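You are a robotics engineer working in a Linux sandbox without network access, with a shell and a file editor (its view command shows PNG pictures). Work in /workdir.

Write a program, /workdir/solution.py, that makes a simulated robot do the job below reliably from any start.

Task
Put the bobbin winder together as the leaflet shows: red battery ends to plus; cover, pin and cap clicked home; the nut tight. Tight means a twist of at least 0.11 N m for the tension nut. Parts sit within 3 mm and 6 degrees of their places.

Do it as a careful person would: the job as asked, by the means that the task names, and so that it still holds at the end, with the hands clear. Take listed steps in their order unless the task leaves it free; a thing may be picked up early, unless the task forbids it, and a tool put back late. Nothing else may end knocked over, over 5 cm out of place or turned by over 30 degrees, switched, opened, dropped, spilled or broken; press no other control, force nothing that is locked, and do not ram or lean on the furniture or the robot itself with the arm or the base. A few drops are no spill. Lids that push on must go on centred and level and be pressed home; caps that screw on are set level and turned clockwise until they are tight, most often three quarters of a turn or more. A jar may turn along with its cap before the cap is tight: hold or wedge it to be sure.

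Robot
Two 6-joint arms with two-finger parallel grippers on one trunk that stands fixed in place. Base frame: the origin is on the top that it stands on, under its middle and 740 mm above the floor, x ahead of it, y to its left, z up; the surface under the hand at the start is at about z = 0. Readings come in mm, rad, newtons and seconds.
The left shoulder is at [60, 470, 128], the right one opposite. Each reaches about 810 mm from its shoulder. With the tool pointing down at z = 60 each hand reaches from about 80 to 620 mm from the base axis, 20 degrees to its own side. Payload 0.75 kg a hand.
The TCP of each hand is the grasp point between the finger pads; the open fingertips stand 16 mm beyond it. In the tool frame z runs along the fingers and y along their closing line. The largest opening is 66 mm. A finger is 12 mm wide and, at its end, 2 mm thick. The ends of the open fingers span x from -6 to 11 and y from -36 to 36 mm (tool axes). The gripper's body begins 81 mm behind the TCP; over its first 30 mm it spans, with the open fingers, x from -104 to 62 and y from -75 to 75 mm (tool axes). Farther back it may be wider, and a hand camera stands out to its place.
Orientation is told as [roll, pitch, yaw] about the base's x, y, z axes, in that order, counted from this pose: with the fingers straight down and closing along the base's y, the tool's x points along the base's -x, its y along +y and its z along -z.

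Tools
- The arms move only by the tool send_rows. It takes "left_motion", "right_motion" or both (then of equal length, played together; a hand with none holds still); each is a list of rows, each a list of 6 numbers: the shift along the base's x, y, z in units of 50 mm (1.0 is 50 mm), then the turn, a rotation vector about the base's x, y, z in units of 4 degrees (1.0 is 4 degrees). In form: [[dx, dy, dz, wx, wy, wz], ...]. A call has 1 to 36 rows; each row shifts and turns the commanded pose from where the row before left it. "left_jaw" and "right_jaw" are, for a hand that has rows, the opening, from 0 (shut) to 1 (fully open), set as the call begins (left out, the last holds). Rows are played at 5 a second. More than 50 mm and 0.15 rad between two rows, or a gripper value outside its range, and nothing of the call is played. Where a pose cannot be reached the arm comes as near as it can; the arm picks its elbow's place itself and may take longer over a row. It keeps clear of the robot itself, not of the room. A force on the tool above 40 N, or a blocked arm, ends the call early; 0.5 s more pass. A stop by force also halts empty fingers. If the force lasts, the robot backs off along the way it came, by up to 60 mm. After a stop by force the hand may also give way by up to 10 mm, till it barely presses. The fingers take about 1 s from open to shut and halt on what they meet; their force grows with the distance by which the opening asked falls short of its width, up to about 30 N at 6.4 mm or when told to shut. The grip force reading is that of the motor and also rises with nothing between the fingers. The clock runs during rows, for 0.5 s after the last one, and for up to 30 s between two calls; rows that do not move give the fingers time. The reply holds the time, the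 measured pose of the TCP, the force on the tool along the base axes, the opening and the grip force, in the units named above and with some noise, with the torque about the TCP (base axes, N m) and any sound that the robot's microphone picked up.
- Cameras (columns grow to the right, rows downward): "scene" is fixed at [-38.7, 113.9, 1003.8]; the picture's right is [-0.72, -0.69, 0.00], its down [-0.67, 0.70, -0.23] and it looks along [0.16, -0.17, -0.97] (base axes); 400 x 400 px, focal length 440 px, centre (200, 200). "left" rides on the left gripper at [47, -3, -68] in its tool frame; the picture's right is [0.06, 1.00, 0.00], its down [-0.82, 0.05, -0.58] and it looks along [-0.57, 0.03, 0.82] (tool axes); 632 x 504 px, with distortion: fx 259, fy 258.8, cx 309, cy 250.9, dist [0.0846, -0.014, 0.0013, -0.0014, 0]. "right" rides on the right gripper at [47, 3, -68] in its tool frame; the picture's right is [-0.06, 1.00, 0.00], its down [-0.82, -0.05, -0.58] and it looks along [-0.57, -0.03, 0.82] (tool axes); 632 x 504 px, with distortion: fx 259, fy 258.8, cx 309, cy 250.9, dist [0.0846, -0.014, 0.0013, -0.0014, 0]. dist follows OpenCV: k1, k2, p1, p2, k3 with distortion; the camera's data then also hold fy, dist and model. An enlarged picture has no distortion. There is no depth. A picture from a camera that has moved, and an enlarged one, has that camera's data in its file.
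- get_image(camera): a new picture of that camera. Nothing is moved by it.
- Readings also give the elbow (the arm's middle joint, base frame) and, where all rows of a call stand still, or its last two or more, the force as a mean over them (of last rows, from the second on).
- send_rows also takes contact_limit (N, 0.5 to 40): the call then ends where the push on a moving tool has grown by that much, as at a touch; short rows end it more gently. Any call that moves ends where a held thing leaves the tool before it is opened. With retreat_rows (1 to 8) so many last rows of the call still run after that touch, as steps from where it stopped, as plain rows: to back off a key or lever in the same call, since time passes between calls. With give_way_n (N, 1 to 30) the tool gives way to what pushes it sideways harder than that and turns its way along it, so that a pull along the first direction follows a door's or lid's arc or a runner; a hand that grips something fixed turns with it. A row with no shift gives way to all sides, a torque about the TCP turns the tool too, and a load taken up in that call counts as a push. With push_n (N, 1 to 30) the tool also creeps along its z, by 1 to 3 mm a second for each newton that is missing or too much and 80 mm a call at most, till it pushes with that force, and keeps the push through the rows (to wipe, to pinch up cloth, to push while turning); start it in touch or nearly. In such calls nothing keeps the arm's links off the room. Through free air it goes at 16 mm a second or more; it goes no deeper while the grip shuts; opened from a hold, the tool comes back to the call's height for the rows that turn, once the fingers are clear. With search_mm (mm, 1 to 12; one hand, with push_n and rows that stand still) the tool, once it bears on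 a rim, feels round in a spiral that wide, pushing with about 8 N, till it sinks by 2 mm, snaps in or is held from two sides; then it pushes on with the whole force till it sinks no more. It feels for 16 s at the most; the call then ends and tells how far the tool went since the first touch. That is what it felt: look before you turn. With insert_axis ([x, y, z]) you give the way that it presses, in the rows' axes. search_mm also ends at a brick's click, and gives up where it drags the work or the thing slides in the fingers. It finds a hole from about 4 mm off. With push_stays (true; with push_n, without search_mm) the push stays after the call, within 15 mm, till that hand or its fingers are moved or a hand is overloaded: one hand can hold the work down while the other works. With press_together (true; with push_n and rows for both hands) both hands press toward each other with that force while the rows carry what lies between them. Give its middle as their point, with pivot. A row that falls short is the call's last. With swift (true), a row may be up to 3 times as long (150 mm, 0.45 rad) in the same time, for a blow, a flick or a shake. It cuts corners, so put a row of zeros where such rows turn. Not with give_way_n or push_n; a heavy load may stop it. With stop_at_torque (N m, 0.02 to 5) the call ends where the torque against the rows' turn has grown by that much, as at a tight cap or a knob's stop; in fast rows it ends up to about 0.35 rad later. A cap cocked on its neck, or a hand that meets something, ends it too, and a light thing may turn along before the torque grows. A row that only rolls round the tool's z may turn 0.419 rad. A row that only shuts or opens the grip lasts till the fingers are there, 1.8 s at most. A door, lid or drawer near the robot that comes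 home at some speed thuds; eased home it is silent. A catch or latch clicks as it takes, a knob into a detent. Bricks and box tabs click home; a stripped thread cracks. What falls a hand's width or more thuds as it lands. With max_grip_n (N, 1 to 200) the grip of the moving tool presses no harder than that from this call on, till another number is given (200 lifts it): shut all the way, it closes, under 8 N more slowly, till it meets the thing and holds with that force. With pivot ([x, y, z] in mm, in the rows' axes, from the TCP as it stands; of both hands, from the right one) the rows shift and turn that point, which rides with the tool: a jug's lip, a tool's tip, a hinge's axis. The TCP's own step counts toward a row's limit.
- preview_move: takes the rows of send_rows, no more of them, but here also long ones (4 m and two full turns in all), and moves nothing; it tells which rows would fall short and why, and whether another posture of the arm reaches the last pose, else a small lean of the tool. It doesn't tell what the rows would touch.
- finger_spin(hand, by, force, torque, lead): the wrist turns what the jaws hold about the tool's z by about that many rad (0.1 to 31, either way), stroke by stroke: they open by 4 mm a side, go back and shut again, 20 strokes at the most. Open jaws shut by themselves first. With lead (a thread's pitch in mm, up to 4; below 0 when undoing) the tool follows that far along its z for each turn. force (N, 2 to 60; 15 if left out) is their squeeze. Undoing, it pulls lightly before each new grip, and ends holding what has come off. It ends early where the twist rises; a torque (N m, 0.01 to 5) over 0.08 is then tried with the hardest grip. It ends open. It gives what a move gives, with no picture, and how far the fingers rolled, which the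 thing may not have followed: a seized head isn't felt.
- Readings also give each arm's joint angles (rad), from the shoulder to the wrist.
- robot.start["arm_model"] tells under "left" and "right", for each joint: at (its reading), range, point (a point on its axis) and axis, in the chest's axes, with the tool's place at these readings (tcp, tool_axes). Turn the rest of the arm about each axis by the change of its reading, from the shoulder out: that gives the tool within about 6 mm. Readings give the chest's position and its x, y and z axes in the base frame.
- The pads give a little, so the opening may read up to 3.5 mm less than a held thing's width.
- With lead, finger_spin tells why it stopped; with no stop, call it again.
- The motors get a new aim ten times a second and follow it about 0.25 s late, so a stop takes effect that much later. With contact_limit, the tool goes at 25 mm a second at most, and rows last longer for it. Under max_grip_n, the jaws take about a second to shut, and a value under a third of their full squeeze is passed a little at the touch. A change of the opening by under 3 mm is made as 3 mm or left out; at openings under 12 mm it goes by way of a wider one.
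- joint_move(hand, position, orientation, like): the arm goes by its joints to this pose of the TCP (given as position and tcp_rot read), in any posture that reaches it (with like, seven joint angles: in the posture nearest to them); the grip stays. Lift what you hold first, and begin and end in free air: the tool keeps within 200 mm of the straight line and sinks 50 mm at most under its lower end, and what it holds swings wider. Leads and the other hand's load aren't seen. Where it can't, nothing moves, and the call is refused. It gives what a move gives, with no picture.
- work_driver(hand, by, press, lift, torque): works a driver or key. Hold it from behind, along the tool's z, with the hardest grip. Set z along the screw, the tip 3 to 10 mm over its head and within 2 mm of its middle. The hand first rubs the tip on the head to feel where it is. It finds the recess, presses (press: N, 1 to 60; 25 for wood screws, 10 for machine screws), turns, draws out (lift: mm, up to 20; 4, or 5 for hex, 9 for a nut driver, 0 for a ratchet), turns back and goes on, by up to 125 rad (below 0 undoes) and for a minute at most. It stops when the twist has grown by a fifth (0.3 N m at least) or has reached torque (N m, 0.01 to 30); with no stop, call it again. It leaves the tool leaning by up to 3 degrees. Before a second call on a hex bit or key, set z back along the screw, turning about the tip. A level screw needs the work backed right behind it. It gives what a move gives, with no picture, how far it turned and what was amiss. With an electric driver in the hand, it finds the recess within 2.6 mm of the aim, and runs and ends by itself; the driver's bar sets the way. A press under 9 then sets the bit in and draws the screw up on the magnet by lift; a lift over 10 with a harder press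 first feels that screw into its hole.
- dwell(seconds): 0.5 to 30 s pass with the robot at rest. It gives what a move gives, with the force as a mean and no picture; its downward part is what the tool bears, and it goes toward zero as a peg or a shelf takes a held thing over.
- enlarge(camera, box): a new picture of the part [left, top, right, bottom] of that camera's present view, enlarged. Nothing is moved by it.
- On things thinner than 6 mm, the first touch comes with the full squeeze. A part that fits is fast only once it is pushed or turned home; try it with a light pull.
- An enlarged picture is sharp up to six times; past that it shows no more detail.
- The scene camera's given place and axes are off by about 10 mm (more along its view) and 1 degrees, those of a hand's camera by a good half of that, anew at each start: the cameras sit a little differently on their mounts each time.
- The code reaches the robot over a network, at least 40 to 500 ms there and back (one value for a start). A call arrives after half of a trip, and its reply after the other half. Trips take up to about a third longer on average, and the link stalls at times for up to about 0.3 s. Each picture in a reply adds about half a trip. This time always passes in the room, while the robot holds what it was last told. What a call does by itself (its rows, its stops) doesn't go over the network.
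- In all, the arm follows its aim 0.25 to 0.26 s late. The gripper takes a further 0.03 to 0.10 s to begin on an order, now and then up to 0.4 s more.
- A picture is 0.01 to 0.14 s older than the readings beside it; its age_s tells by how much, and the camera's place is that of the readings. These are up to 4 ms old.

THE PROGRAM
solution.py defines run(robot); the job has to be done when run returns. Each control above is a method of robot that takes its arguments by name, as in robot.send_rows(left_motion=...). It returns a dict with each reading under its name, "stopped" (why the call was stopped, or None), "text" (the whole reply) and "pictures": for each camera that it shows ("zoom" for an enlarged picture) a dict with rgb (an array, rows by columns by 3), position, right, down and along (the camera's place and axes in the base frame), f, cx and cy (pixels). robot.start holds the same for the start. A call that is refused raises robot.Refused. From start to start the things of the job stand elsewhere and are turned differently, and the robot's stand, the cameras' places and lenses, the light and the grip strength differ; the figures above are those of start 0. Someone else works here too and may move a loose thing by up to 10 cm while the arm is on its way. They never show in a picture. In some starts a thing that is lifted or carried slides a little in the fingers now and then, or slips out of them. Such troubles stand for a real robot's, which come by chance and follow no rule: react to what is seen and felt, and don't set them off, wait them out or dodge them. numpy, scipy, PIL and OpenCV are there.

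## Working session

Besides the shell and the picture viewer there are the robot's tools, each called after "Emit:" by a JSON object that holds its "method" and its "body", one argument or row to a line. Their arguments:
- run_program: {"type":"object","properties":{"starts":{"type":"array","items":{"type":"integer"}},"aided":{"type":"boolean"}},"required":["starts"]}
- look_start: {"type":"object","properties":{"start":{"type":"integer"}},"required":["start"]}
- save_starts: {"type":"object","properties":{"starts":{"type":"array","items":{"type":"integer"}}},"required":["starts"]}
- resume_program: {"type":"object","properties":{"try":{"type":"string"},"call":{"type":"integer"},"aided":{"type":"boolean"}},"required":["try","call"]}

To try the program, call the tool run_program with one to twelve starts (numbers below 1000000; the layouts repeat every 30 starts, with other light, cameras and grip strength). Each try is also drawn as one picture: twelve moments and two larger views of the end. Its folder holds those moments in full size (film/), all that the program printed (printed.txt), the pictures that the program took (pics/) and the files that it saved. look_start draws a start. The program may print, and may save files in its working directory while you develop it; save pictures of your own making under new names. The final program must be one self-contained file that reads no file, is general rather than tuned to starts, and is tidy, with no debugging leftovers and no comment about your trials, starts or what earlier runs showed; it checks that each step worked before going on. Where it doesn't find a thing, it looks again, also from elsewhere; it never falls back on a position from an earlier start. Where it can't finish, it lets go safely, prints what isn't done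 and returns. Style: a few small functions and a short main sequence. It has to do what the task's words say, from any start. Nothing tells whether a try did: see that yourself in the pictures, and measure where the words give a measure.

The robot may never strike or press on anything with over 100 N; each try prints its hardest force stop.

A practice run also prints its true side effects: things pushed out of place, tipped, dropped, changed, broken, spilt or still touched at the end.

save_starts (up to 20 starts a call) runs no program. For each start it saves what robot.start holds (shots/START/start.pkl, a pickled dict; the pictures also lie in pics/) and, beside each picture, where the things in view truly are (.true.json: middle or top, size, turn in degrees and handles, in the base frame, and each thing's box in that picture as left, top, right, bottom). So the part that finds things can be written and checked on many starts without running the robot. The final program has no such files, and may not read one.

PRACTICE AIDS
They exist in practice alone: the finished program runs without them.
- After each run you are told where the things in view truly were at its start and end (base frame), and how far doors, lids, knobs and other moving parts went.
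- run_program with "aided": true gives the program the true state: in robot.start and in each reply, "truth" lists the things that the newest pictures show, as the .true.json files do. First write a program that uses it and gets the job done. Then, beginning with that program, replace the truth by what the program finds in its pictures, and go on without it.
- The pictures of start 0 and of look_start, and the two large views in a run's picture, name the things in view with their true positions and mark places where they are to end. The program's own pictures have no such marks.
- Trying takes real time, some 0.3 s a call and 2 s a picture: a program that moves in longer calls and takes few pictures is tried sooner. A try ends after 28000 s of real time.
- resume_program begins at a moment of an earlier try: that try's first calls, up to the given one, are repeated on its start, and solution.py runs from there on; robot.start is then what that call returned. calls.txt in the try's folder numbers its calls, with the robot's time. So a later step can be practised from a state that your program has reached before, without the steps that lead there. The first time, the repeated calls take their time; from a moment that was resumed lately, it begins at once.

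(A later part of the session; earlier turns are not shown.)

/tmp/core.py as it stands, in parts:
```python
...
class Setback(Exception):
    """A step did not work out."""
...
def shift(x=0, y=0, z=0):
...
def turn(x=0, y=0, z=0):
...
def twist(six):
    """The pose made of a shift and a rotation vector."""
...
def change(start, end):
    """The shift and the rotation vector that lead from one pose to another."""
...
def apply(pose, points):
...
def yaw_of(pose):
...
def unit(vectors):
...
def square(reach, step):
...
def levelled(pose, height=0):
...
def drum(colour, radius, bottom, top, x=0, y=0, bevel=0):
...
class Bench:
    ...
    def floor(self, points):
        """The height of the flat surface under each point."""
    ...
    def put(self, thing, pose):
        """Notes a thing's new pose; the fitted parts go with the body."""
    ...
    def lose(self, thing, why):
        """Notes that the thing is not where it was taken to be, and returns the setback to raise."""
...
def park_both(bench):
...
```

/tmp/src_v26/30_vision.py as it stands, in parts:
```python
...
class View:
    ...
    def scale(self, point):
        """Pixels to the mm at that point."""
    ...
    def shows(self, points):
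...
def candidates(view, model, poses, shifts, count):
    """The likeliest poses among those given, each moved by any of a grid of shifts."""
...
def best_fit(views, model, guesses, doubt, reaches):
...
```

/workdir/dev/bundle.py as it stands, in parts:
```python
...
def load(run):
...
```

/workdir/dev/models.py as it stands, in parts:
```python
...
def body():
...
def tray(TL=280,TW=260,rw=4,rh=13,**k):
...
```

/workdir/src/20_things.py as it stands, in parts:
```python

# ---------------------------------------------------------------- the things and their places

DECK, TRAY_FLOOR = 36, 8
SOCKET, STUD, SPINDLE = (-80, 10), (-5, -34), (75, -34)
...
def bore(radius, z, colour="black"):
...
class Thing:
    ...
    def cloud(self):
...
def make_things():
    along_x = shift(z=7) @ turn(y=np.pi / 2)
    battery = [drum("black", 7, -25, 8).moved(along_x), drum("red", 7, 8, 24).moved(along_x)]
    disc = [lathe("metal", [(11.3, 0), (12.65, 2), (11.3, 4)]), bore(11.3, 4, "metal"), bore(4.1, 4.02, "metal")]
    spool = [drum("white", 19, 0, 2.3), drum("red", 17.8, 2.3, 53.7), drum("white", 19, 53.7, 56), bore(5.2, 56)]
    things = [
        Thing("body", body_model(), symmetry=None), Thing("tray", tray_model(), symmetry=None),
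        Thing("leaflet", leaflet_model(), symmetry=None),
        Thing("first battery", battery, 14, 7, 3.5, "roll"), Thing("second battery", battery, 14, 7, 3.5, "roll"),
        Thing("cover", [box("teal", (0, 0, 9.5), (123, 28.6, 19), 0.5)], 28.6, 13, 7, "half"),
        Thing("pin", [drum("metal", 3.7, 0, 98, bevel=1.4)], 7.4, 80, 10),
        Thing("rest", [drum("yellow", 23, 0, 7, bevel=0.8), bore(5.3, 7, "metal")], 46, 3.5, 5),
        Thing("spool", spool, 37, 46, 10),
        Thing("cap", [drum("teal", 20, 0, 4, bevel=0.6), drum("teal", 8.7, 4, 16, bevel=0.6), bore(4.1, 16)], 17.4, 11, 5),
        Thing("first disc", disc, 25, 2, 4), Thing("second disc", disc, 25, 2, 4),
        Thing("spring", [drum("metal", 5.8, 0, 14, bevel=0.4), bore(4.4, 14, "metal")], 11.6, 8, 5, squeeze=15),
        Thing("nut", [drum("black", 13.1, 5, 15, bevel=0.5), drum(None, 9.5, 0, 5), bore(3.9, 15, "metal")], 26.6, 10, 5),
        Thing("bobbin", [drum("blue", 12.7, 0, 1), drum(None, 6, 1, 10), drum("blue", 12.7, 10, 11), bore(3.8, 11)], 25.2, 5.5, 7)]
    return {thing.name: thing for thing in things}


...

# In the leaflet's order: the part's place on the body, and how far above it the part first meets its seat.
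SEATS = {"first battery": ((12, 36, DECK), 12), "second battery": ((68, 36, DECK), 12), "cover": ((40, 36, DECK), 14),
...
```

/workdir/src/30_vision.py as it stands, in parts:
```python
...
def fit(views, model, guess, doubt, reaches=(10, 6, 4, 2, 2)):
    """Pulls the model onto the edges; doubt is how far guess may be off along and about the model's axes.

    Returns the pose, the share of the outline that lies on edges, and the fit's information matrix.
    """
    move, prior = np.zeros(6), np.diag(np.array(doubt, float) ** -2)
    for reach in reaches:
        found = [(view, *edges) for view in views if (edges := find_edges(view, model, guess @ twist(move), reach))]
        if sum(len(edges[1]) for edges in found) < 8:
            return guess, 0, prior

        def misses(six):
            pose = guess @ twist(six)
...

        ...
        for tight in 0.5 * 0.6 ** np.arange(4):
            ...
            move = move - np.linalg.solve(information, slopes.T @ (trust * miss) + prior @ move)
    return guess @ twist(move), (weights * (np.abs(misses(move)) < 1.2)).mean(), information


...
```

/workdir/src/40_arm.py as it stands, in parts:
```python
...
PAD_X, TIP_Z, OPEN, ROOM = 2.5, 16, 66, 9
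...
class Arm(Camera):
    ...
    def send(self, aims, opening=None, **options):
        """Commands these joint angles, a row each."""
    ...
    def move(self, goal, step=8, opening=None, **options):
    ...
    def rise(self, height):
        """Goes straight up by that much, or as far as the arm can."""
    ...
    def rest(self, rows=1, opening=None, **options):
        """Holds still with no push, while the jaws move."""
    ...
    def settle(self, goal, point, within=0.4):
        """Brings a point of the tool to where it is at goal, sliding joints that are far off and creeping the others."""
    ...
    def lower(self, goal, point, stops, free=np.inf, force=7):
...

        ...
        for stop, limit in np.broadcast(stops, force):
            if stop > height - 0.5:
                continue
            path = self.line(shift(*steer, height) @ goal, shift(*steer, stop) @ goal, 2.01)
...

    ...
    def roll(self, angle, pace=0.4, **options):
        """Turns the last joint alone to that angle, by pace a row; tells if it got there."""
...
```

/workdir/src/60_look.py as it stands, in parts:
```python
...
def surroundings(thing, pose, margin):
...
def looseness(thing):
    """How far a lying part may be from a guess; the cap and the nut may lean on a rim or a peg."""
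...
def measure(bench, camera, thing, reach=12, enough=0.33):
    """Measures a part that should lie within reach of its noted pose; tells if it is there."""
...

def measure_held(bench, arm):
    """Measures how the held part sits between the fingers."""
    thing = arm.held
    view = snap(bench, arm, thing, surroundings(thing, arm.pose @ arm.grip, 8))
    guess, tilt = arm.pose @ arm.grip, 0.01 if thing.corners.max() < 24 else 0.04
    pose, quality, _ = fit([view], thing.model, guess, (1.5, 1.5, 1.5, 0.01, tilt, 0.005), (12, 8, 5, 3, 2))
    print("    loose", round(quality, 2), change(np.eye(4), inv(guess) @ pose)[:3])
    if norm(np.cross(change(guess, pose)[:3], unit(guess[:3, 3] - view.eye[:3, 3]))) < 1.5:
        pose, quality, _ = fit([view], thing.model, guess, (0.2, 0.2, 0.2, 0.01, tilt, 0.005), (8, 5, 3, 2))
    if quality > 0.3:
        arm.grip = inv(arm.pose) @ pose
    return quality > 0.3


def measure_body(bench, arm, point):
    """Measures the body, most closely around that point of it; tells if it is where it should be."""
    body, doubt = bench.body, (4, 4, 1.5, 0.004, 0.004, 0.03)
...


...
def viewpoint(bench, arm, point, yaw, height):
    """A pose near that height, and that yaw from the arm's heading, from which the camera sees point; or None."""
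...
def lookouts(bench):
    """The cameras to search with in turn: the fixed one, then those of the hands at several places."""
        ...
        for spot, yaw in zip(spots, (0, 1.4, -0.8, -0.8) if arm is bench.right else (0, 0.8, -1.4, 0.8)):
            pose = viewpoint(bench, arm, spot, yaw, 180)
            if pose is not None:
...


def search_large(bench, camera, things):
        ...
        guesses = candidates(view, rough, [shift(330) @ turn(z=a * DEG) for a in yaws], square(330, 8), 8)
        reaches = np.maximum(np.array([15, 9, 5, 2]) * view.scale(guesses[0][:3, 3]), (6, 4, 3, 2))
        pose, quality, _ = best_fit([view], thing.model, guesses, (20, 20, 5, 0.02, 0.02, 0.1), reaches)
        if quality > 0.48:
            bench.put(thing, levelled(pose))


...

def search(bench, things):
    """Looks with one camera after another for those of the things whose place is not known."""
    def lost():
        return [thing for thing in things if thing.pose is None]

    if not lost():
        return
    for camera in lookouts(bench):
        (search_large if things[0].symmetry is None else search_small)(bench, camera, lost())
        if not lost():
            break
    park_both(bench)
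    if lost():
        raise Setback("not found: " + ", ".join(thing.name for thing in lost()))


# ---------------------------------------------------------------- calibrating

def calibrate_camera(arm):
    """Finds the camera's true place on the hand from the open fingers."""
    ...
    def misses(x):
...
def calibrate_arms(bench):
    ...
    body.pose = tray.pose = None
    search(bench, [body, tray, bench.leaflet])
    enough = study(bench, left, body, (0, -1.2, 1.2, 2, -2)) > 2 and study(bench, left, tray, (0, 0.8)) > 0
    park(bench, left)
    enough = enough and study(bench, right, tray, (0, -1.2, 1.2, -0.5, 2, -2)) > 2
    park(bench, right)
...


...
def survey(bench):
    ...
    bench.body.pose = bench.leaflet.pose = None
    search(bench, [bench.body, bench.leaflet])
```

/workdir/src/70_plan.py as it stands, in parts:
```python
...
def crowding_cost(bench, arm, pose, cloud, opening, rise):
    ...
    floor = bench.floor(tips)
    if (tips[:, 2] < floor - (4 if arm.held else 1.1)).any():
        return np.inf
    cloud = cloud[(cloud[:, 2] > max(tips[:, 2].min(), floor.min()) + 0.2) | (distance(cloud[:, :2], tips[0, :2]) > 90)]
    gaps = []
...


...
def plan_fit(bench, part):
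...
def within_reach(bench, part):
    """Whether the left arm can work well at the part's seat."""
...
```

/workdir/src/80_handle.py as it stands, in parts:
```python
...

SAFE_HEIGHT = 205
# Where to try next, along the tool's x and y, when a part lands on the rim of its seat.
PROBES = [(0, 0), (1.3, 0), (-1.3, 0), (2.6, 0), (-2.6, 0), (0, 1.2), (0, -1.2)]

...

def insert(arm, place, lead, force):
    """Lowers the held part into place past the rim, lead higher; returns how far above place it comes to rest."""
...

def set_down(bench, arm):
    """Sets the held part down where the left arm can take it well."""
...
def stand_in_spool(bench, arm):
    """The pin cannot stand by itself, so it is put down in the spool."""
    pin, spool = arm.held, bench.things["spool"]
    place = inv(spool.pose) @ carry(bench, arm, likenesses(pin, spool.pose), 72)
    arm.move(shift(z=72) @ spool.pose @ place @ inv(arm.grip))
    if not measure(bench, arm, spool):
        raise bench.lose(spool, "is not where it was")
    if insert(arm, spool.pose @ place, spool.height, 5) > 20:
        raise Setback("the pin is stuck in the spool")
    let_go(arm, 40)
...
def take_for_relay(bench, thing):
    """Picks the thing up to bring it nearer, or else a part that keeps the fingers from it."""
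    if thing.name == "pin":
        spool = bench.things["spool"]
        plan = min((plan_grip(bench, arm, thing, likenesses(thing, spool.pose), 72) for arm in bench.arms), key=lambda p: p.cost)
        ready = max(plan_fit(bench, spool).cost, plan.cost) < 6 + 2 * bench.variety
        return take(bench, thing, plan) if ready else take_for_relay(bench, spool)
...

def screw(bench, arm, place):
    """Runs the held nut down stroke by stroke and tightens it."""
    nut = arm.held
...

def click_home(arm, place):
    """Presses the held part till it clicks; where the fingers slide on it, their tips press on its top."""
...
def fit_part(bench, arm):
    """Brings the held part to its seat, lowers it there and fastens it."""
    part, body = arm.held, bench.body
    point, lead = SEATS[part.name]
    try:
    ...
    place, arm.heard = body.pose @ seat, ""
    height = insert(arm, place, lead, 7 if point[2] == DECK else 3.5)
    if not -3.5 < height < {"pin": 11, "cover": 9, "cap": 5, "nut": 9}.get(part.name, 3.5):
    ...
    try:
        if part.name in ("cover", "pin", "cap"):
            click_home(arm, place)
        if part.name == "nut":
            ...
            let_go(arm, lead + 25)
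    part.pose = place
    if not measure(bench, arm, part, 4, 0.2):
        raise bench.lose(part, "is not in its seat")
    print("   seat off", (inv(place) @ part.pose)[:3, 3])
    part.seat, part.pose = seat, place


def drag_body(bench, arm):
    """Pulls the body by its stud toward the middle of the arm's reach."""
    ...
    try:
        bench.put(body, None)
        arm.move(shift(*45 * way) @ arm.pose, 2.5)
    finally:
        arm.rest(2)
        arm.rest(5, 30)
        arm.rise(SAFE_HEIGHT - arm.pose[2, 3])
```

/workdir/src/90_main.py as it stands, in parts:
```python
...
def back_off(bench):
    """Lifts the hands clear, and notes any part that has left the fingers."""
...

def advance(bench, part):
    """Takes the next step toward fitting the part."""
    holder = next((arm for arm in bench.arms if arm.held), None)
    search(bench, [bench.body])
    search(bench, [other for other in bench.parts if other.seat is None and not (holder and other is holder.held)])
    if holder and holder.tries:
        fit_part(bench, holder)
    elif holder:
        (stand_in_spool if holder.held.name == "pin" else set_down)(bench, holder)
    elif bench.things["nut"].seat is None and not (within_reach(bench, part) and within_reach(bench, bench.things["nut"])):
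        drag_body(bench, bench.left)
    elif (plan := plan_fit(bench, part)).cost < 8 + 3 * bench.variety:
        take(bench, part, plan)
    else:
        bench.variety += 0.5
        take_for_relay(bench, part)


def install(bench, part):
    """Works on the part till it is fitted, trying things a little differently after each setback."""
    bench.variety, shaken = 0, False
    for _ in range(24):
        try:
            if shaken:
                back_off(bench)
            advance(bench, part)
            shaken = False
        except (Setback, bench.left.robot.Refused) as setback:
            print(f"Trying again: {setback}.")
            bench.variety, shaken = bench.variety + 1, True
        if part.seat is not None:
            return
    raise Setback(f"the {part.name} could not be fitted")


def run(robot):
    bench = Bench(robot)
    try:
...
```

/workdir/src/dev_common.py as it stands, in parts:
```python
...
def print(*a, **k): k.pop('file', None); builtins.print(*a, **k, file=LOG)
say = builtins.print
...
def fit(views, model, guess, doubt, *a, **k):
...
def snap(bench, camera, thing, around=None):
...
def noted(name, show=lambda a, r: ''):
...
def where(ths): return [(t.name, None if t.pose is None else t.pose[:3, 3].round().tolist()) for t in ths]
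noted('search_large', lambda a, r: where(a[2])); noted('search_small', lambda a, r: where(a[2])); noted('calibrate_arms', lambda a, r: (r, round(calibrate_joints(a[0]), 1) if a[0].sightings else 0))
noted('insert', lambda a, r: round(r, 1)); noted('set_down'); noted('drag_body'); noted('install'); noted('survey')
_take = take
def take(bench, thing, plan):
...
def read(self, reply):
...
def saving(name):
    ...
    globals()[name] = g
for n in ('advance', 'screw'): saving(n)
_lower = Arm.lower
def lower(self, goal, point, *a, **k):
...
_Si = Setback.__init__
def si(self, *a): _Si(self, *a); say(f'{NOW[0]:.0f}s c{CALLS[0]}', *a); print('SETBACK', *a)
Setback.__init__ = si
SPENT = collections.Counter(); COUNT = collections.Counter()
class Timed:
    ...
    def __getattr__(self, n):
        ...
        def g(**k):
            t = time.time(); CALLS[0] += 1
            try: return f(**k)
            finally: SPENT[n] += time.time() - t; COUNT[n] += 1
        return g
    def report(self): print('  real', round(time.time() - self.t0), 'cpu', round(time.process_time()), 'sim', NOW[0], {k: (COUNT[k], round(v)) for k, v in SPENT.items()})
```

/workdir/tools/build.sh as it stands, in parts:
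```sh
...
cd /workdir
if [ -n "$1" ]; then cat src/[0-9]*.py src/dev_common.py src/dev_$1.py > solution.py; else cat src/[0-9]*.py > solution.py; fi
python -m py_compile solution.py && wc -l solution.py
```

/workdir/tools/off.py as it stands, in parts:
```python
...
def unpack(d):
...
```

```bash
cd /workdir; cat > tools/sub.py <<'E'
def sub(f,a,b,n=1):
    f='/workdir/src/'+f; s=open(f).read(); assert a in s,(f,a); open(f,'w').write(s.replace(a,b) if n==0 else s.replace(a,b,n))
def between(f,a,b,new):
    f='/workdir/src/'+f; s=open(f).read(); i=s.index(a); j=s.index(b,i+1) if b else len(s); open(f,'w').write(s[:i]+new+s[j:])
E
python - <<'E'
import sys; sys.path.insert(0,'/workdir/tools')
from sub import *
sub('20_things.py','''[drum("white", 19, 0, 2.3), drum("red", 17.8, 2.3, 53.7), drum("white", 19, 53.7, 56), bore(5.2, 56)]''','''[drum("red", 17.8, 2.3, 53.7), drum("metal", 19, 0, 2.3), drum("metal", 19, 53.7, 56), bore(5.2, 56, "metal")]''')
between('20_things.py',"# In the leaflet's order",None,'''# In the leaflet's order: the part's place on the body, how far above it the part meets the rim of its seat,
# and how far above it the part may stop before it is fastened or let go.
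SEATS = {"first battery": ((12, 36, DECK), 12, 3), "second battery": ((68, 36, DECK), 12, 3),
         "cover": ((40, 36, DECK), 14, 3.5), "pin": ((*SOCKET, DECK), 14, 10), "rest": ((*SOCKET, 50), 84, 3.5),
         "spool": ((*SOCKET, 57), 77, 4), "cap": ((*SOCKET, 113), 21, 4), "first disc": ((*STUD, 46), 38, 3.5),
         "second disc": ((*STUD, 50), 34, 12), "spring": ((*STUD, 54), 30, 4), "nut": ((*STUD, 68), 16, 9),
         "bobbin": ((*SPINDLE, 46), 16, 3.5)}
''')
sub('30_vision.py','''    return guess @ twist(move), (weights * (np.abs(misses(move)) < 1.2)).mean(), information''','''    near = np.abs(misses(move)) < max(1.2, 0.42 * views[-1].scale(guess[:3, 3]))
    return guess @ twist(move), (weights * near).mean(), information''')
sub('40_arm.py','''            if stop > height - 0.5:
                continue''','''            if stop > min(height, change(goal, self.pose)[2]) - 0.5:
                continue''')
between('60_look.py','def measure_held(','def measure_body(','''def measure_held(bench, arm):
    """Measures how the held part sits between the fingers, where it may have slid down."""
    thing, guess = arm.held, arm.pose @ arm.grip
    view = snap(bench, arm, thing, surroundings(thing, guess, 9))
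    tilt = 0.01 if thing.corners.max() < 24 else 0.04
    guesses = [shift(z=-slide) @ guess for slide in (0, 3, 6, 9)]
    pose, quality, _ = best_fit([view], thing.model, guesses, (1.5, 1.5, 1.5, 0.01, tilt, 0.005), (10, 7, 5, 3, 2))
    print("    loose", round(quality, 2), change(np.eye(4), inv(guess) @ pose)[:3])
    if norm(np.cross(change(guess, pose)[:3], unit(guess[:3, 3] - view.eye[:3, 3]))) < 1.5:
        pose, quality, _ = fit([view], thing.model, guess, (0.2, 0.2, 0.2, 0.01, tilt, 0.005), (8, 5, 3, 2))
    if quality > 0.3:
        arm.grip = inv(arm.pose) @ pose
    return quality > 0.3


''')
sub('60_look.py','''        reaches = np.maximum(np.array([15, 9, 5, 2]) * view.scale(guesses[0][:3, 3]), (6, 4, 3, 2))
        pose, quality, _ = best_fit([view], thing.model, guesses, (20, 20, 5, 0.02, 0.02, 0.1), reaches)
        if quality > 0.48:
            bench.put(thing, levelled(pose))
''','''        if guesses := [guess for guess in guesses if view.shows(apply(guess, thing.cloud[::20])).mean() > 0.4]:
            reaches = np.maximum(np.array([15, 9, 5, 2]) * view.scale(guesses[0][:3, 3]), (6, 4, 3, 2))
            pose, quality, _ = best_fit([view], thing.model, guesses, (20, 20, 5, 0.02, 0.02, 0.1), reaches)
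            if quality > 0.48:
                bench.put(thing, levelled(pose))
''')
between('60_look.py','def search(bench','# ------','''def search(bench, things):
    """Looks with one camera after another for those of the things whose place is not known."""
    def lost():
        return [thing for thing in things if thing.pose is None]

    if lost():
        for camera in lookouts(bench):
            (search_large if things[0].symmetry is None else search_small)(bench, camera, lost())
            if not lost():
                break
        park_both(bench)


def require(things):
    if lost := [thing.name for thing in things if thing.pose is None]:
        raise Setback("not found: " + ", ".join(lost))


''')
sub('60_look.py','''    search(bench, [body, tray, bench.leaflet])
''','''    search(bench, [body, tray, bench.leaflet])
    if body.pose is None or tray.pose is None:
        return False
''')
sub('60_look.py','''    search(bench, [bench.body, bench.leaflet])''','''    search(bench, [bench.body, bench.leaflet])
    require([bench.leaflet])''')
sub('60_look.py','''            pose = viewpoint(bench, arm, spot, yaw, 180)''','''            spot = spot + min(bench.variety, 3) * bench.random.uniform(-20, 20, 2)
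            pose = viewpoint(bench, arm, spot, yaw, 180)''')
sub('70_plan.py','(4 if arm.held else 1.1)','(9 if arm.held else 1.1)')
sub('70_plan.py','cloud = cloud[(cloud[:, 2] > max(tips[:, 2].min(), floor.min()) + 0.2)','cloud = cloud[(cloud[:, 2] > max(tips[:, 2].min(), floor.min()) + 0.2)')
sub('80_handle.py','PROBES = [(0, 0), (1.3, 0), (-1.3, 0), (2.6, 0), (-2.6, 0), (0, 1.2), (0, -1.2)]','PROBES = [(0, 0), (-1.3, 0), (1.3, 0), (0, 1.2), (0, -1.2), (-2.6, 0), (2.6, 0)]')
between('80_handle.py','def insert(','def set_down(','''def insert(arm, place, lead, high, low=-7):
    """Lowers the held part past the rim, lead above place, till it stops less than high above place, or reaches low."""
    tip, tool = arm.grip[:3, 3], place @ inv(arm.grip)
    stops = np.r_[lead + np.array([4, 0.5, -0.8, -2, -3.3, -5]), np.arange(lead - 8, 12, -7), 10, 7, 4, 1.5, -1, -3, -5, -7]
    stops = np.r_[stops[stops > low], low]
    for probe in PROBES:
        goal = shift(*apply(turn(z=yaw_of(tool)), (*probe, 0))) @ tool
        arm.move(shift(z=lead + 11) @ goal, 4)
        arm.settle(shift(z=lead + 11) @ goal, tip)
        borne = arm.lower(goal, tip, stops, lead + 3, np.where((stops > lead - 9) & (arm.held.name != "pin"), 3.8, 7))
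        if change(goal, arm.pose)[2] < high:
            return borne or low > 0
        arm.rise(lead + 8 - change(goal, arm.pose)[2])
    return False


''')
sub('80_handle.py','''    if insert(arm, spool.pose @ place, spool.height, 5) > 20:
        raise Setback("the pin is stuck in the spool")''','''    if not insert(arm, spool.pose @ place, spool.height, 20, 2):
        raise Setback("the pin does not go into the spool")''')
sub('80_handle.py','''        spool = bench.things["spool"]
        plan = min(''','''        spool = bench.things["spool"]
        require([spool])
        plan = min(''')
sub('80_handle.py','''    pin, spool = arm.held, bench.things["spool"]
''','''    pin, spool = arm.held, bench.things["spool"]
    require([spool])
''')
between('80_handle.py','def screw(','def click_home(','''def tighten(arm):
    """Turns the held nut on in small steps till it is well past tight or the fingers slip; tells if it is tight."""
    torques = []
    while len(torques) < 40 and not (len(torques) > 5 and np.mean(torques[-6:]) > TIGHT + 0.08):
        arm.roll(arm.aim[5] + 0.035)
        torques.append(arm.torque)
    print("   tighten", np.array(torques), arm.reply["left_grip_force"])
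    return np.mean(torques[-6 if len(torques) < 40 else -16:]) > TIGHT + 0.03


def screw(arm):
    """Runs the held nut down stroke by stroke and tightens it."""
    def regrip(angle):
        arm.send([arm.aim] * 4, arm.held.width + 7)
        arm.roll(angle)
        arm.send([arm.aim] * 5, 0, max_grip_n=200)

    for _ in range(14):
        free = arm.roll(2.9, stop_at_torque=0.08)
        print("   stroke", arm.joints[5], (arm.pose @ arm.grip)[:3, 3], arm.torque, arm.reply["left_force"], arm.width)
        if not free:
            arm.rest()
            regrip(min(arm.aim[5], 1))
            if tighten(arm):
                return
        regrip(-2.9)
    raise Setback("the nut does not get tight")


''')
sub('80_handle.py','SAFE_HEIGHT = 205','SAFE_HEIGHT, TIGHT = 205, 0.11')
sub('80_handle.py','point, lead = SEATS[part.name]','point, lead, high = SEATS[part.name]')
between('80_handle.py','    height = insert(arm, place, lead, 7','    try:\n        if part.name in','''    # The fingertips reach below the second disc, and must stop short of the first.
    low = max(1, 1.5 - apply(inv(arm.grip), (0, 0, TIP_Z))[2]) if part.name == "second disc" else -7
    if not insert(arm, place, lead, high, low):
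        raise Setback(f"the {part.name} does not go into its seat")
''')
sub('80_handle.py','screw(bench, arm, place)\n    finally','screw(arm)\n    finally')
sub('80_handle.py','''    part.pose = place
    if not measure(bench, arm, part, 4, 0.2):
        raise bench.lose(part, "is not in its seat")
    print("   seat off", (inv(place) @ part.pose)[:3, 3])
    part.seat, part.pose = seat, place
''','''    part.pose = place
    if not measure(bench, arm, part, 4, 0.2):
        raise bench.lose(part, "is not in its seat")
    print("   seat off", (inv(place) @ part.pose)[:3, 3])
    part.seat, part.pose = seat, place
    if part.name == "nut" and not measure_body(bench, arm, point):
        bench.put(body, None)
''')
sub('80_handle.py','''        arm.rest(5, 30)
        arm.rise(SAFE_HEIGHT - arm.pose[2, 3])''','''        arm.rest(5, 30)
        arm.rise(SAFE_HEIGHT - arm.pose[2, 3])''')
between('90_main.py','def advance(','def run(','''def advance(bench, part):
    """Takes the next step toward fitting the part."""
    holder, nut = next((arm for arm in bench.arms if arm.held), None), bench.things["nut"]
    search(bench, [bench.body])
    require([bench.body] if holder else [bench.body, part])
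    if holder and holder.tries:
        fit_part(bench, holder)
    elif holder:
        (stand_in_spool if holder.held.name == "pin" else set_down)(bench, holder)
    elif nut.seat is None and not (within_reach(bench, part) and within_reach(bench, nut)):
        drag_body(bench, bench.left)
    elif (plan := plan_fit(bench, part)).cost < 8 + 3 * bench.variety:
        take(bench, part, plan)
    else:
        bench.variety += 0.5
        take_for_relay(bench, part)


def install(bench, part):
    """Works on the part till it is fitted, trying things a little differently after each setback."""
    bench.variety, shaken = 0, part.pose is None
    while part.seat is None:
        if bench.variety > 10:
            raise Setback(f"the {part.name} could not be fitted")
        try:
            if shaken:
                back_off(bench)
                search(bench, [bench.body])
                search(bench, [other for other in bench.parts if other.seat is None])
            shaken = False
            advance(bench, part)
        except (Setback, bench.left.robot.Refused) as setback:
            print(f"Trying again: {setback}.")
            bench.variety, shaken = bench.variety + 1, True


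''')
sub('80_handle.py','''    try:
        bench.put(body, None)
''','''    try:
        bench.variety += 1
        bench.put(body, None)
''')
f='dev_common.py'
sub(f,"for n in ('advance', 'screw'): saving(n)","for n in ('advance',): saving(n)")
sub(f,"noted('insert', lambda a, r: round(r, 1)); ","")
sub(f,"def si(self, *a): _Si(self, *a); say(f'{NOW[0]:.0f}s c{CALLS[0]}', *a); print('SETBACK', *a)","""SAID = []
def si(self, *a):
    _Si(self, *a); print('SETBACK', *a)
    if a not in SAID[-2:] and 'was stopped' not in a[0]: say(f'{NOW[0]:.0f}s c{CALLS[0]}', *a)
    SAID.append(a)""")
sub(f,"""            t = time.time(); CALLS[0] += 1
""","""            t = time.time(); CALLS[0] += 1
            if t - self.t0 > LIMIT[0]: raise TimeoutError
""")
sub(f,"SPENT = ","LIMIT = [4200]; SPENT = ")
E
cat > src/dev_full.py <<'E'

_run = run
def run(robot):
    robot = Timed(robot)
    try: _run(robot)
    except Exception as e:
        print(traceback.format_exc()); say('failed', repr(e))
    robot.report()
E
tools/build.sh full
cat > /tmp/q1.py <<'E'
# refit stored measures with the present code: quality by thing
import sys; sys.path.insert(0,'/workdir/tools')
from off import *
import collections
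T=make_things(); Q=collections.defaultdict(list)
for f in sorted(glob.glob('/workdir/runs/027_start*/f*.pkl')):
    if 'start14' in f and int(f[-7:-4])>45 or 'start3/' in f and int(f[-7:-4])>45: continue
    d=pickle.load(open(f,'rb'))
    if d['kind']!='measure' or d['thing'] not in sys.argv[1:]: continue
    v=unpack(d['views'][0]); th=T[d['thing']]
    g=candidates(v,th.model,[d['guess']],square(12,1),2)
    p,q,_=best_fit([v],th.model,g,looseness(th),(8,5,3,2))
    Q[th.name].append(f"{d['arm'][0]}{d['q']:.2f}>{q:.2f}")
for k,v in Q.items(): print(k,' '.join(v))
E
python /tmp/q1.py spool nut spring cap
```

```text
1616 solution.py
cap s0.10>0.06 s0.86>0.86 s0.10>0.11 s0.77>0.77 s0.09>0.14 s0.73>0.73 s0.09>0.12 s0.86>0.86 r0.94>0.95 l0.98>0.99 l0.87>0.87 s0.07>0.07 s0.80>0.82 s0.03>0.13 s0.83>0.83 r0.92>0.96 l0.92>0.95 l0.84>0.86 s0.06>0.06 s0.84>0.84 s0.09>0.10 s0.61>0.61 s0.08>0.13 s0.86>0.86 s0.00>0.10 s1.00>1.00
spring s0.17>0.33 s0.65>0.65 s0.19>0.13 s0.66>0.66 l0.58>0.75 l0.80>0.85 s0.79>0.79 s0.17>0.17 s0.72>0.72 s0.18>0.18 r0.07>0.09 r0.56>0.75 l0.78>0.92 l0.76>0.82 s0.15>0.15 s0.37>0.37 s0.39>0.30 s0.40>0.31 s0.21>0.25 s0.29>0.29 r0.10>0.10 r0.58>0.77 s0.16>0.16 s0.77>0.77 s0.10>0.10 s0.66>0.66 s0.14>0.14 s0.80>0.80 s0.15>0.15 s0.67>0.67
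nut s0.86>0.86 s0.11>0.11 s0.81>0.81 r0.55>0.76 l0.55>0.76 l0.48>0.64 s0.16>0.16 r0.05>0.06 r0.50>0.71 l0.08>0.12 l0.02>0.12 s0.13>0.13 r0.04>0.05 r0.53>0.76 l0.10>0.13 l0.09>0.09 s0.15>0.15 s0.34>0.36 r0.05>0.05 l0.07>0.12 l0.06>0.08 s0.12>0.12 r0.06>0.06 s0.09>0.09 s0.84>0.84 s0.83>0.85 r0.56>0.81 l0.61>0.76 l0.62>0.76 s0.26>0.29 s0.60>0.60 s0.88>0.88 s0.14>0.14 r0.03>0.04 r0.45>0.59 r0.10>0.10 r0.45>0.68 l0.14>0.09 l0.04>0.17 s0.14>0.14 r0.03>0.05 r0.45>0.59 r0.09>0.10 r0.45>0.68 l0.00>0.00 l0.06>0.14 s0.14>0.14 s0.88>0.88 s0.76>0.76
spool s0.79>0.72 s0.53>0.55 r0.55>0.56 l0.53>0.58 s0.54>0.56 r0.53>0.57 l0.68>0.67 s0.95>0.92 s0.74>0.73 r0.69>0.85 r0.68>0.80 l0.64>0.66 l0.32>0.75 s0.67>0.70 s0.61>0.63 r0.41>0.51 r0.62>0.75 l0.60>0.62 l0.58>0.59 l0.45>0.79 s0.86>0.84 s0.81>0.77 s0.81>0.88 s0.68>0.60
```

```bash
cd /workdir && ls src tools && wc -l src/*.py solution.py && cat src/10_geometry.py src/20_things.py
```

```text
src:
10_geometry.py
20_things.py
30_vision.py
40_arm.py
50_bench.py
60_look.py
70_plan.py
80_handle.py
90_main.py
dev_common.py
dev_full.py
dev_t1.py
dev_t2.py
dev_t3.py
dev_t4.py

tools:
build.sh
lay.py
mont.py
off.py
sub.py
tab.py
   140 src/10_geometry.py
    96 src/20_things.py
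   202 src/30_vision.py
   205 src/40_arm.py
   117 src/50_bench.py
   272 src/60_look.py
   157 src/70_plan.py
   228 src/80_handle.py
    62 src/90_main.py
   129 src/dev_common.py
     8 src/dev_full.py
    20 src/dev_t1.py
    13 src/dev_t2.py
    14 src/dev_t3.py
    18 src/dev_t4.py
  1616 solution.py
  3297 total
"""Puts the bobbin winder together.

The left arm does the fitting; the right arm passes it the parts that lie out of its reach.
Things are found and measured by fitting the outlines of convex models to the hand cameras'
pictures. Lengths are in mm and angles in rad, and poses are 4 x 4 matrices in the base frame.
"""
import itertools
from collections import namedtuple
from functools import cached_property, lru_cache

import cv2
import numpy as np
from numpy.linalg import inv, norm
from scipy.optimize import least_squares
from scipy.spatial import ConvexHull
from scipy.spatial.transform import Rotation

DEG = np.pi / 180


class Setback(Exception):
    """A step did not work out."""


# ---------------------------------------------------------------- geometry

def shift(x=0, y=0, z=0):
    pose = np.eye(4)
    pose[:3, 3] = x, y, z
    return pose


def turn(x=0, y=0, z=0):
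    pose = np.eye(4)
    pose[:3, :3] = cv2.Rodrigues(np.array([x, y, z], float))[0]
    return pose


def twist(six):
    """The pose made of a shift and a rotation vector."""
    return shift(*six[:3]) @ turn(*six[3:])


def change(start, end):
    """The shift and the rotation vector that lead from one pose to another."""
    spin = Rotation.from_matrix(end[:3, :3] @ start[:3, :3].T).as_rotvec()
    return np.r_[end[:3, 3] - start[:3, 3], spin]


def apply(pose, points):
    return np.asarray(points) @ pose[:3, :3].T + pose[:3, 3]


def yaw_of(pose):
    return np.arctan2(pose[1, 0], pose[0, 0])


def unit(vectors):
    return vectors / (norm(vectors, axis=-1, keepdims=True) + 1e-12)


def distance(points, point):
    ways = points - point
    return np.sqrt(np.einsum("ij,ij->i", ways, ways))


def grid(*axes):
    return np.stack(np.meshgrid(*axes, indexing="ij"), -1).reshape(-1, len(axes))


def span(reach, step):
    return np.arange(-(reach // step), reach // step + 1) * step


def square(reach, step):
    return grid(span(reach, step), span(reach, step), [0.0])


def levelled(pose, height=0):
    return shift(*pose[:2, 3], height) @ turn(z=yaw_of(pose))


class Piece:
    """A convex piece of one colour; with no colour it only hides things and stands in the way."""

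    def __init__(self, colour, corners):
        self.colour, self.corners = colour, np.array(corners, float)
        hull = ConvexHull(self.corners)
        self.planes, self.triangles = hull.equations, hull.simplices
        self.walls = np.unique(hull.equations.round(6), axis=0)
        self.middle = self.corners.mean(0)
        self.radius = norm(self.corners - self.middle, axis=1).max()
        face, k = np.nonzero(hull.neighbors > np.arange(len(hull.simplices))[:, None])
        self.edge_faces = np.c_[face, hull.neighbors[face, k]]
        self.edge_ends = np.c_[hull.simplices[face, (k + 1) % 3], hull.simplices[face, (k + 2) % 3]]

    def moved(self, pose):
        return Piece(self.colour, apply(pose, self.corners))

    def gap(self, points):
        return (points @ self.walls[:, :3].T + self.walls[:, 3]).max(1)

    def hit(self, eye, points):
        """Where the rays from eye (0) to points (1) enter the piece; infinite where they miss."""
        entry, rays = np.full(len(points), np.inf), points - eye
        near = norm(np.cross(rays, self.middle - eye), axis=1) < self.radius * norm(rays, axis=1)
        if near.any():
            slope = rays[near] @ self.walls[:, :3].T + 1e-12
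            cross = -(self.walls[:, :3] @ eye + self.walls[:, 3]) / slope
            first = np.where(slope < 0, cross, 0).max(1)
            entry[near] = np.where(first < np.where(slope > 0, cross, np.inf).min(1), first, np.inf)
        return entry

    @cached_property
    def cloud(self):
        """Points spread over the surface."""
        step, points = np.clip(self.radius / 18, 2, 9), []
        for a, b, c in self.corners[self.triangles]:
            n = int(max(norm(a - b), norm(b - c), norm(c - a)) / step * 1.5) + 2
            u = grid(*[np.linspace(0, 1, n)] * 2)
            points.append(a + u[u.sum(1) < 1.001] @ np.array([b - a, c - a]))
        points = np.vstack(points)
        return points[np.unique(np.round(points / step), axis=0, return_index=True)[1]]


def lathe(colour, profile, x=0, y=0):
    """A round piece with a profile of (radius, height) points."""
    around = np.arange(32) * np.pi / 16
    return Piece(colour, [(x + r * np.cos(a), y + r * np.sin(a), z) for r, z in profile for a in around])


def drum(colour, radius, bottom, top, x=0, y=0, bevel=0):
    profile = [(radius - bevel, bottom), (radius, bottom + bevel), (radius, top - bevel), (radius - bevel, top)]
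    return lathe(colour, sorted(set(profile)), x, y)


def box(colour, middle, size, bevel=0):
    rounding = unit(grid(*[(0, 1)] * 3)[1:])
    return Piece(colour, [np.add(middle, side * (np.divide(size, 2) - bevel + bevel * way))
                          for side in grid(*[(-1, 1)] * 3) for way in rounding])


# ---------------------------------------------------------------- the things and their places

DECK, TRAY_FLOOR = 36, 8
SOCKET, STUD, SPINDLE = (-80, 10), (-5, -34), (75, -34)
DOWN = turn(y=np.pi)


def bore(radius, z, colour="black"):
    return drum(colour, radius, z, z + 0.02)


def body_model():
    model = [box("white", (0, 0, DECK / 2), (240, 140, DECK), 4),
             drum("teal", 11, DECK, 50, *SOCKET), drum("teal", 10, DECK, 46, *STUD), drum("teal", 9, DECK, 46, *SPINDLE),
             lathe("metal", [(3, 46), (3, 82.5), (2, 84)], *STUD), lathe("metal", [(3, 46), (3, 60.5), (2, 62)], *SPINDLE)]
    model += [box("black", (40 + x, 36 + y, DECK + 3.5), (5.8, 2.9, 7)) for x in (-47, -8.8, 8.8, 47) for y in (-9.15, 9.15)]
    model += [box("metal", (40 + x, 36, DECK + 6), (4, 14, 12)) for x in (-55.8, 0, 55.8)]
    for x in (0, -55.8):
        model += [box("black", (x + 54.6, 16.1, DECK), (8.1, 3.5, 0.1)),
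                  box("black", (x + 80.7, 13.8, DECK), (7.8, 2.7, 0.1)), box("black", (x + 80.7, 13.8, DECK), (2.7, 7.8, 0.1))]
    return model


def tray_model():
    model = [box(None, (0, 0, 3.95), (279, 259, 7.9)), drum("wood", 10.5, TRAY_FLOOR, 25, 100, 90)]
    for side in (-1, 1):
        model += [box("wood", (0, side * 128, 10), (280, 4, 4)), box("wood", (0, side * 130, 4), (280, 0.1, 8)),
                  box("wood", (side * 138, 0, 10), (4, 260, 4)), box("wood", (side * 140, 0, 4), (0.1, 260, 8))]
        model += [box("wood", (-90, y + side * 9, 9.5), (30, 4.8, 3)) for y in (-35, -90)]
    model += [drum("wood", 2.5, TRAY_FLOOR, 14, x, 25) for x in (0, 50)]
    model += [drum(None, 8, TRAY_FLOOR, 14, x, y) for x, y in ((-100, 90), (-35, 90), (-100, 25), (-50, 25), (100, 25))]
    return model + [drum(None, 3, 14, 22, x, y) for x, y in ((-100, 90), (-35, 90), (-100, 25), (-50, 25), (100, 25))]


def leaflet_model():
    sheet = [(x, y + back, z) for x in (-210, 210) for y, z in ((-96, 0), (52, 265)) for back in (0, 2)]
    return [Piece("white", sheet), Piece(None, [(x, y, z) for x in (-190, 190) for y, z in ((-85, 0), (94, 0), (45, 235))])]


class Thing:
    """Something on the table. Its frame has the origin in the middle of its underside.

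    A part is gripped across its width at the height bite, the fingertips going depth beyond that.
    """

    def __init__(self, name, model, width=0, bite=0, depth=0, symmetry="round", squeeze=25):
        self.name, self.model, self.symmetry = name, model, symmetry
        self.width, self.bite, self.depth, self.squeeze = width, bite, depth, squeeze
        self.corners = np.vstack([piece.corners for piece in model])
        self.height = self.corners[:, 2].max()
        self.pose = self.seat = None
        self.missed = []

    @cached_property
    def cloud(self):
        return np.vstack([piece.cloud for piece in self.model])

    def width_in(self, hold):
        """The width between the fingers; a battery may also be held by its ends."""
        return np.ptp(self.corners[:, 0]) + 1 if self.symmetry == "roll" and abs(hold[0, 1]) > 0.7 else self.width


def make_things():
    along_x = shift(z=7) @ turn(y=np.pi / 2)
    battery = [drum("black", 7, -25, 8).moved(along_x), drum("red", 7, 8, 24).moved(along_x)]
    disc = [lathe("metal", [(11.3, 0), (12.65, 2), (11.3, 4)]), bore(11.3, 4, "metal"), bore(4.1, 4.02, "metal")]
    spool = [drum("red", 17.8, 2.3, 53.7), drum("metal", 19, 0, 2.3), drum("metal", 19, 53.7, 56), bore(5.2, 56, "metal")]
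    things = [
        Thing("body", body_model(), symmetry=None), Thing("tray", tray_model(), symmetry=None),
        Thing("leaflet", leaflet_model(), symmetry=None),
        Thing("first battery", battery, 14, 7, 3.5, "roll"), Thing("second battery", battery, 14, 7, 3.5, "roll"),
        Thing("cover", [box("teal", (0, 0, 9.5), (123, 28.6, 19), 0.5)], 28.6, 13, 7, "half"),
        Thing("pin", [drum("metal", 3.7, 0, 98, bevel=1.4)], 7.4, 80, 10),
        Thing("rest", [drum("yellow", 23, 0, 7, bevel=0.8), bore(5.3, 7, "metal")], 46, 3.5, 5),
        Thing("spool", spool, 37, 46, 10),
        Thing("cap", [drum("teal", 20, 0, 4, bevel=0.6), drum("teal", 8.7, 4, 16, bevel=0.6), bore(4.1, 16)], 17.4, 11, 5),
        Thing("first disc", disc, 25, 2, 4), Thing("second disc", disc, 25, 2, 4),
        Thing("spring", [drum("metal", 5.8, 0, 14, bevel=0.4), bore(4.4, 14, "metal")], 11.6, 8, 5, squeeze=15),
        Thing("nut", [drum("black", 13.1, 5, 15, bevel=0.5), drum(None, 9.5, 0, 5), bore(3.9, 15, "metal")], 26.6, 10, 5),
        Thing("bobbin", [drum("blue", 12.7, 0, 1), drum(None, 6, 1, 10), drum("blue", 12.7, 10, 11), bore(3.8, 11)], 25.2, 5.5, 7)]
    return {thing.name: thing for thing in things}


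TRAY_PLACES = {"first battery": (-90, -35, 8), "second battery": (-90, -90, 8), "cover": (50, -65, 8),
               "pin": (100, 90, 8), "rest": (-35, 90, 15), "cap": (-100, 90, 15), "first disc": (-100, 25, 16),
               "second disc": (-50, 25, 16), "spring": (0, 25, 8), "nut": (50, 25, 8), "bobbin": (100, 25, 14)}

# In the leaflet's order: the part's place on the body, how far above it the part meets the rim of its seat,
# and how far above it the part may stop before it is fastened or let go.
SEATS = {"first battery": ((12, 36, DECK), 12, 3), "second battery": ((68, 36, DECK), 12, 3),
         "cover": ((40, 36, DECK), 14, 3.5), "pin": ((*SOCKET, DECK), 14, 10), "rest": ((*SOCKET, 50), 84, 3.5),
         "spool": ((*SOCKET, 57), 77, 4), "cap": ((*SOCKET, 113), 21, 4), "first disc": ((*STUD, 46), 38, 3.5),
         "second disc": ((*STUD, 50), 34, 12), "spring": ((*STUD, 54), 30, 4), "nut": ((*STUD, 68), 16, 9),
         "bobbin": ((*SPINDLE, 46), 16, 3.5)}
```

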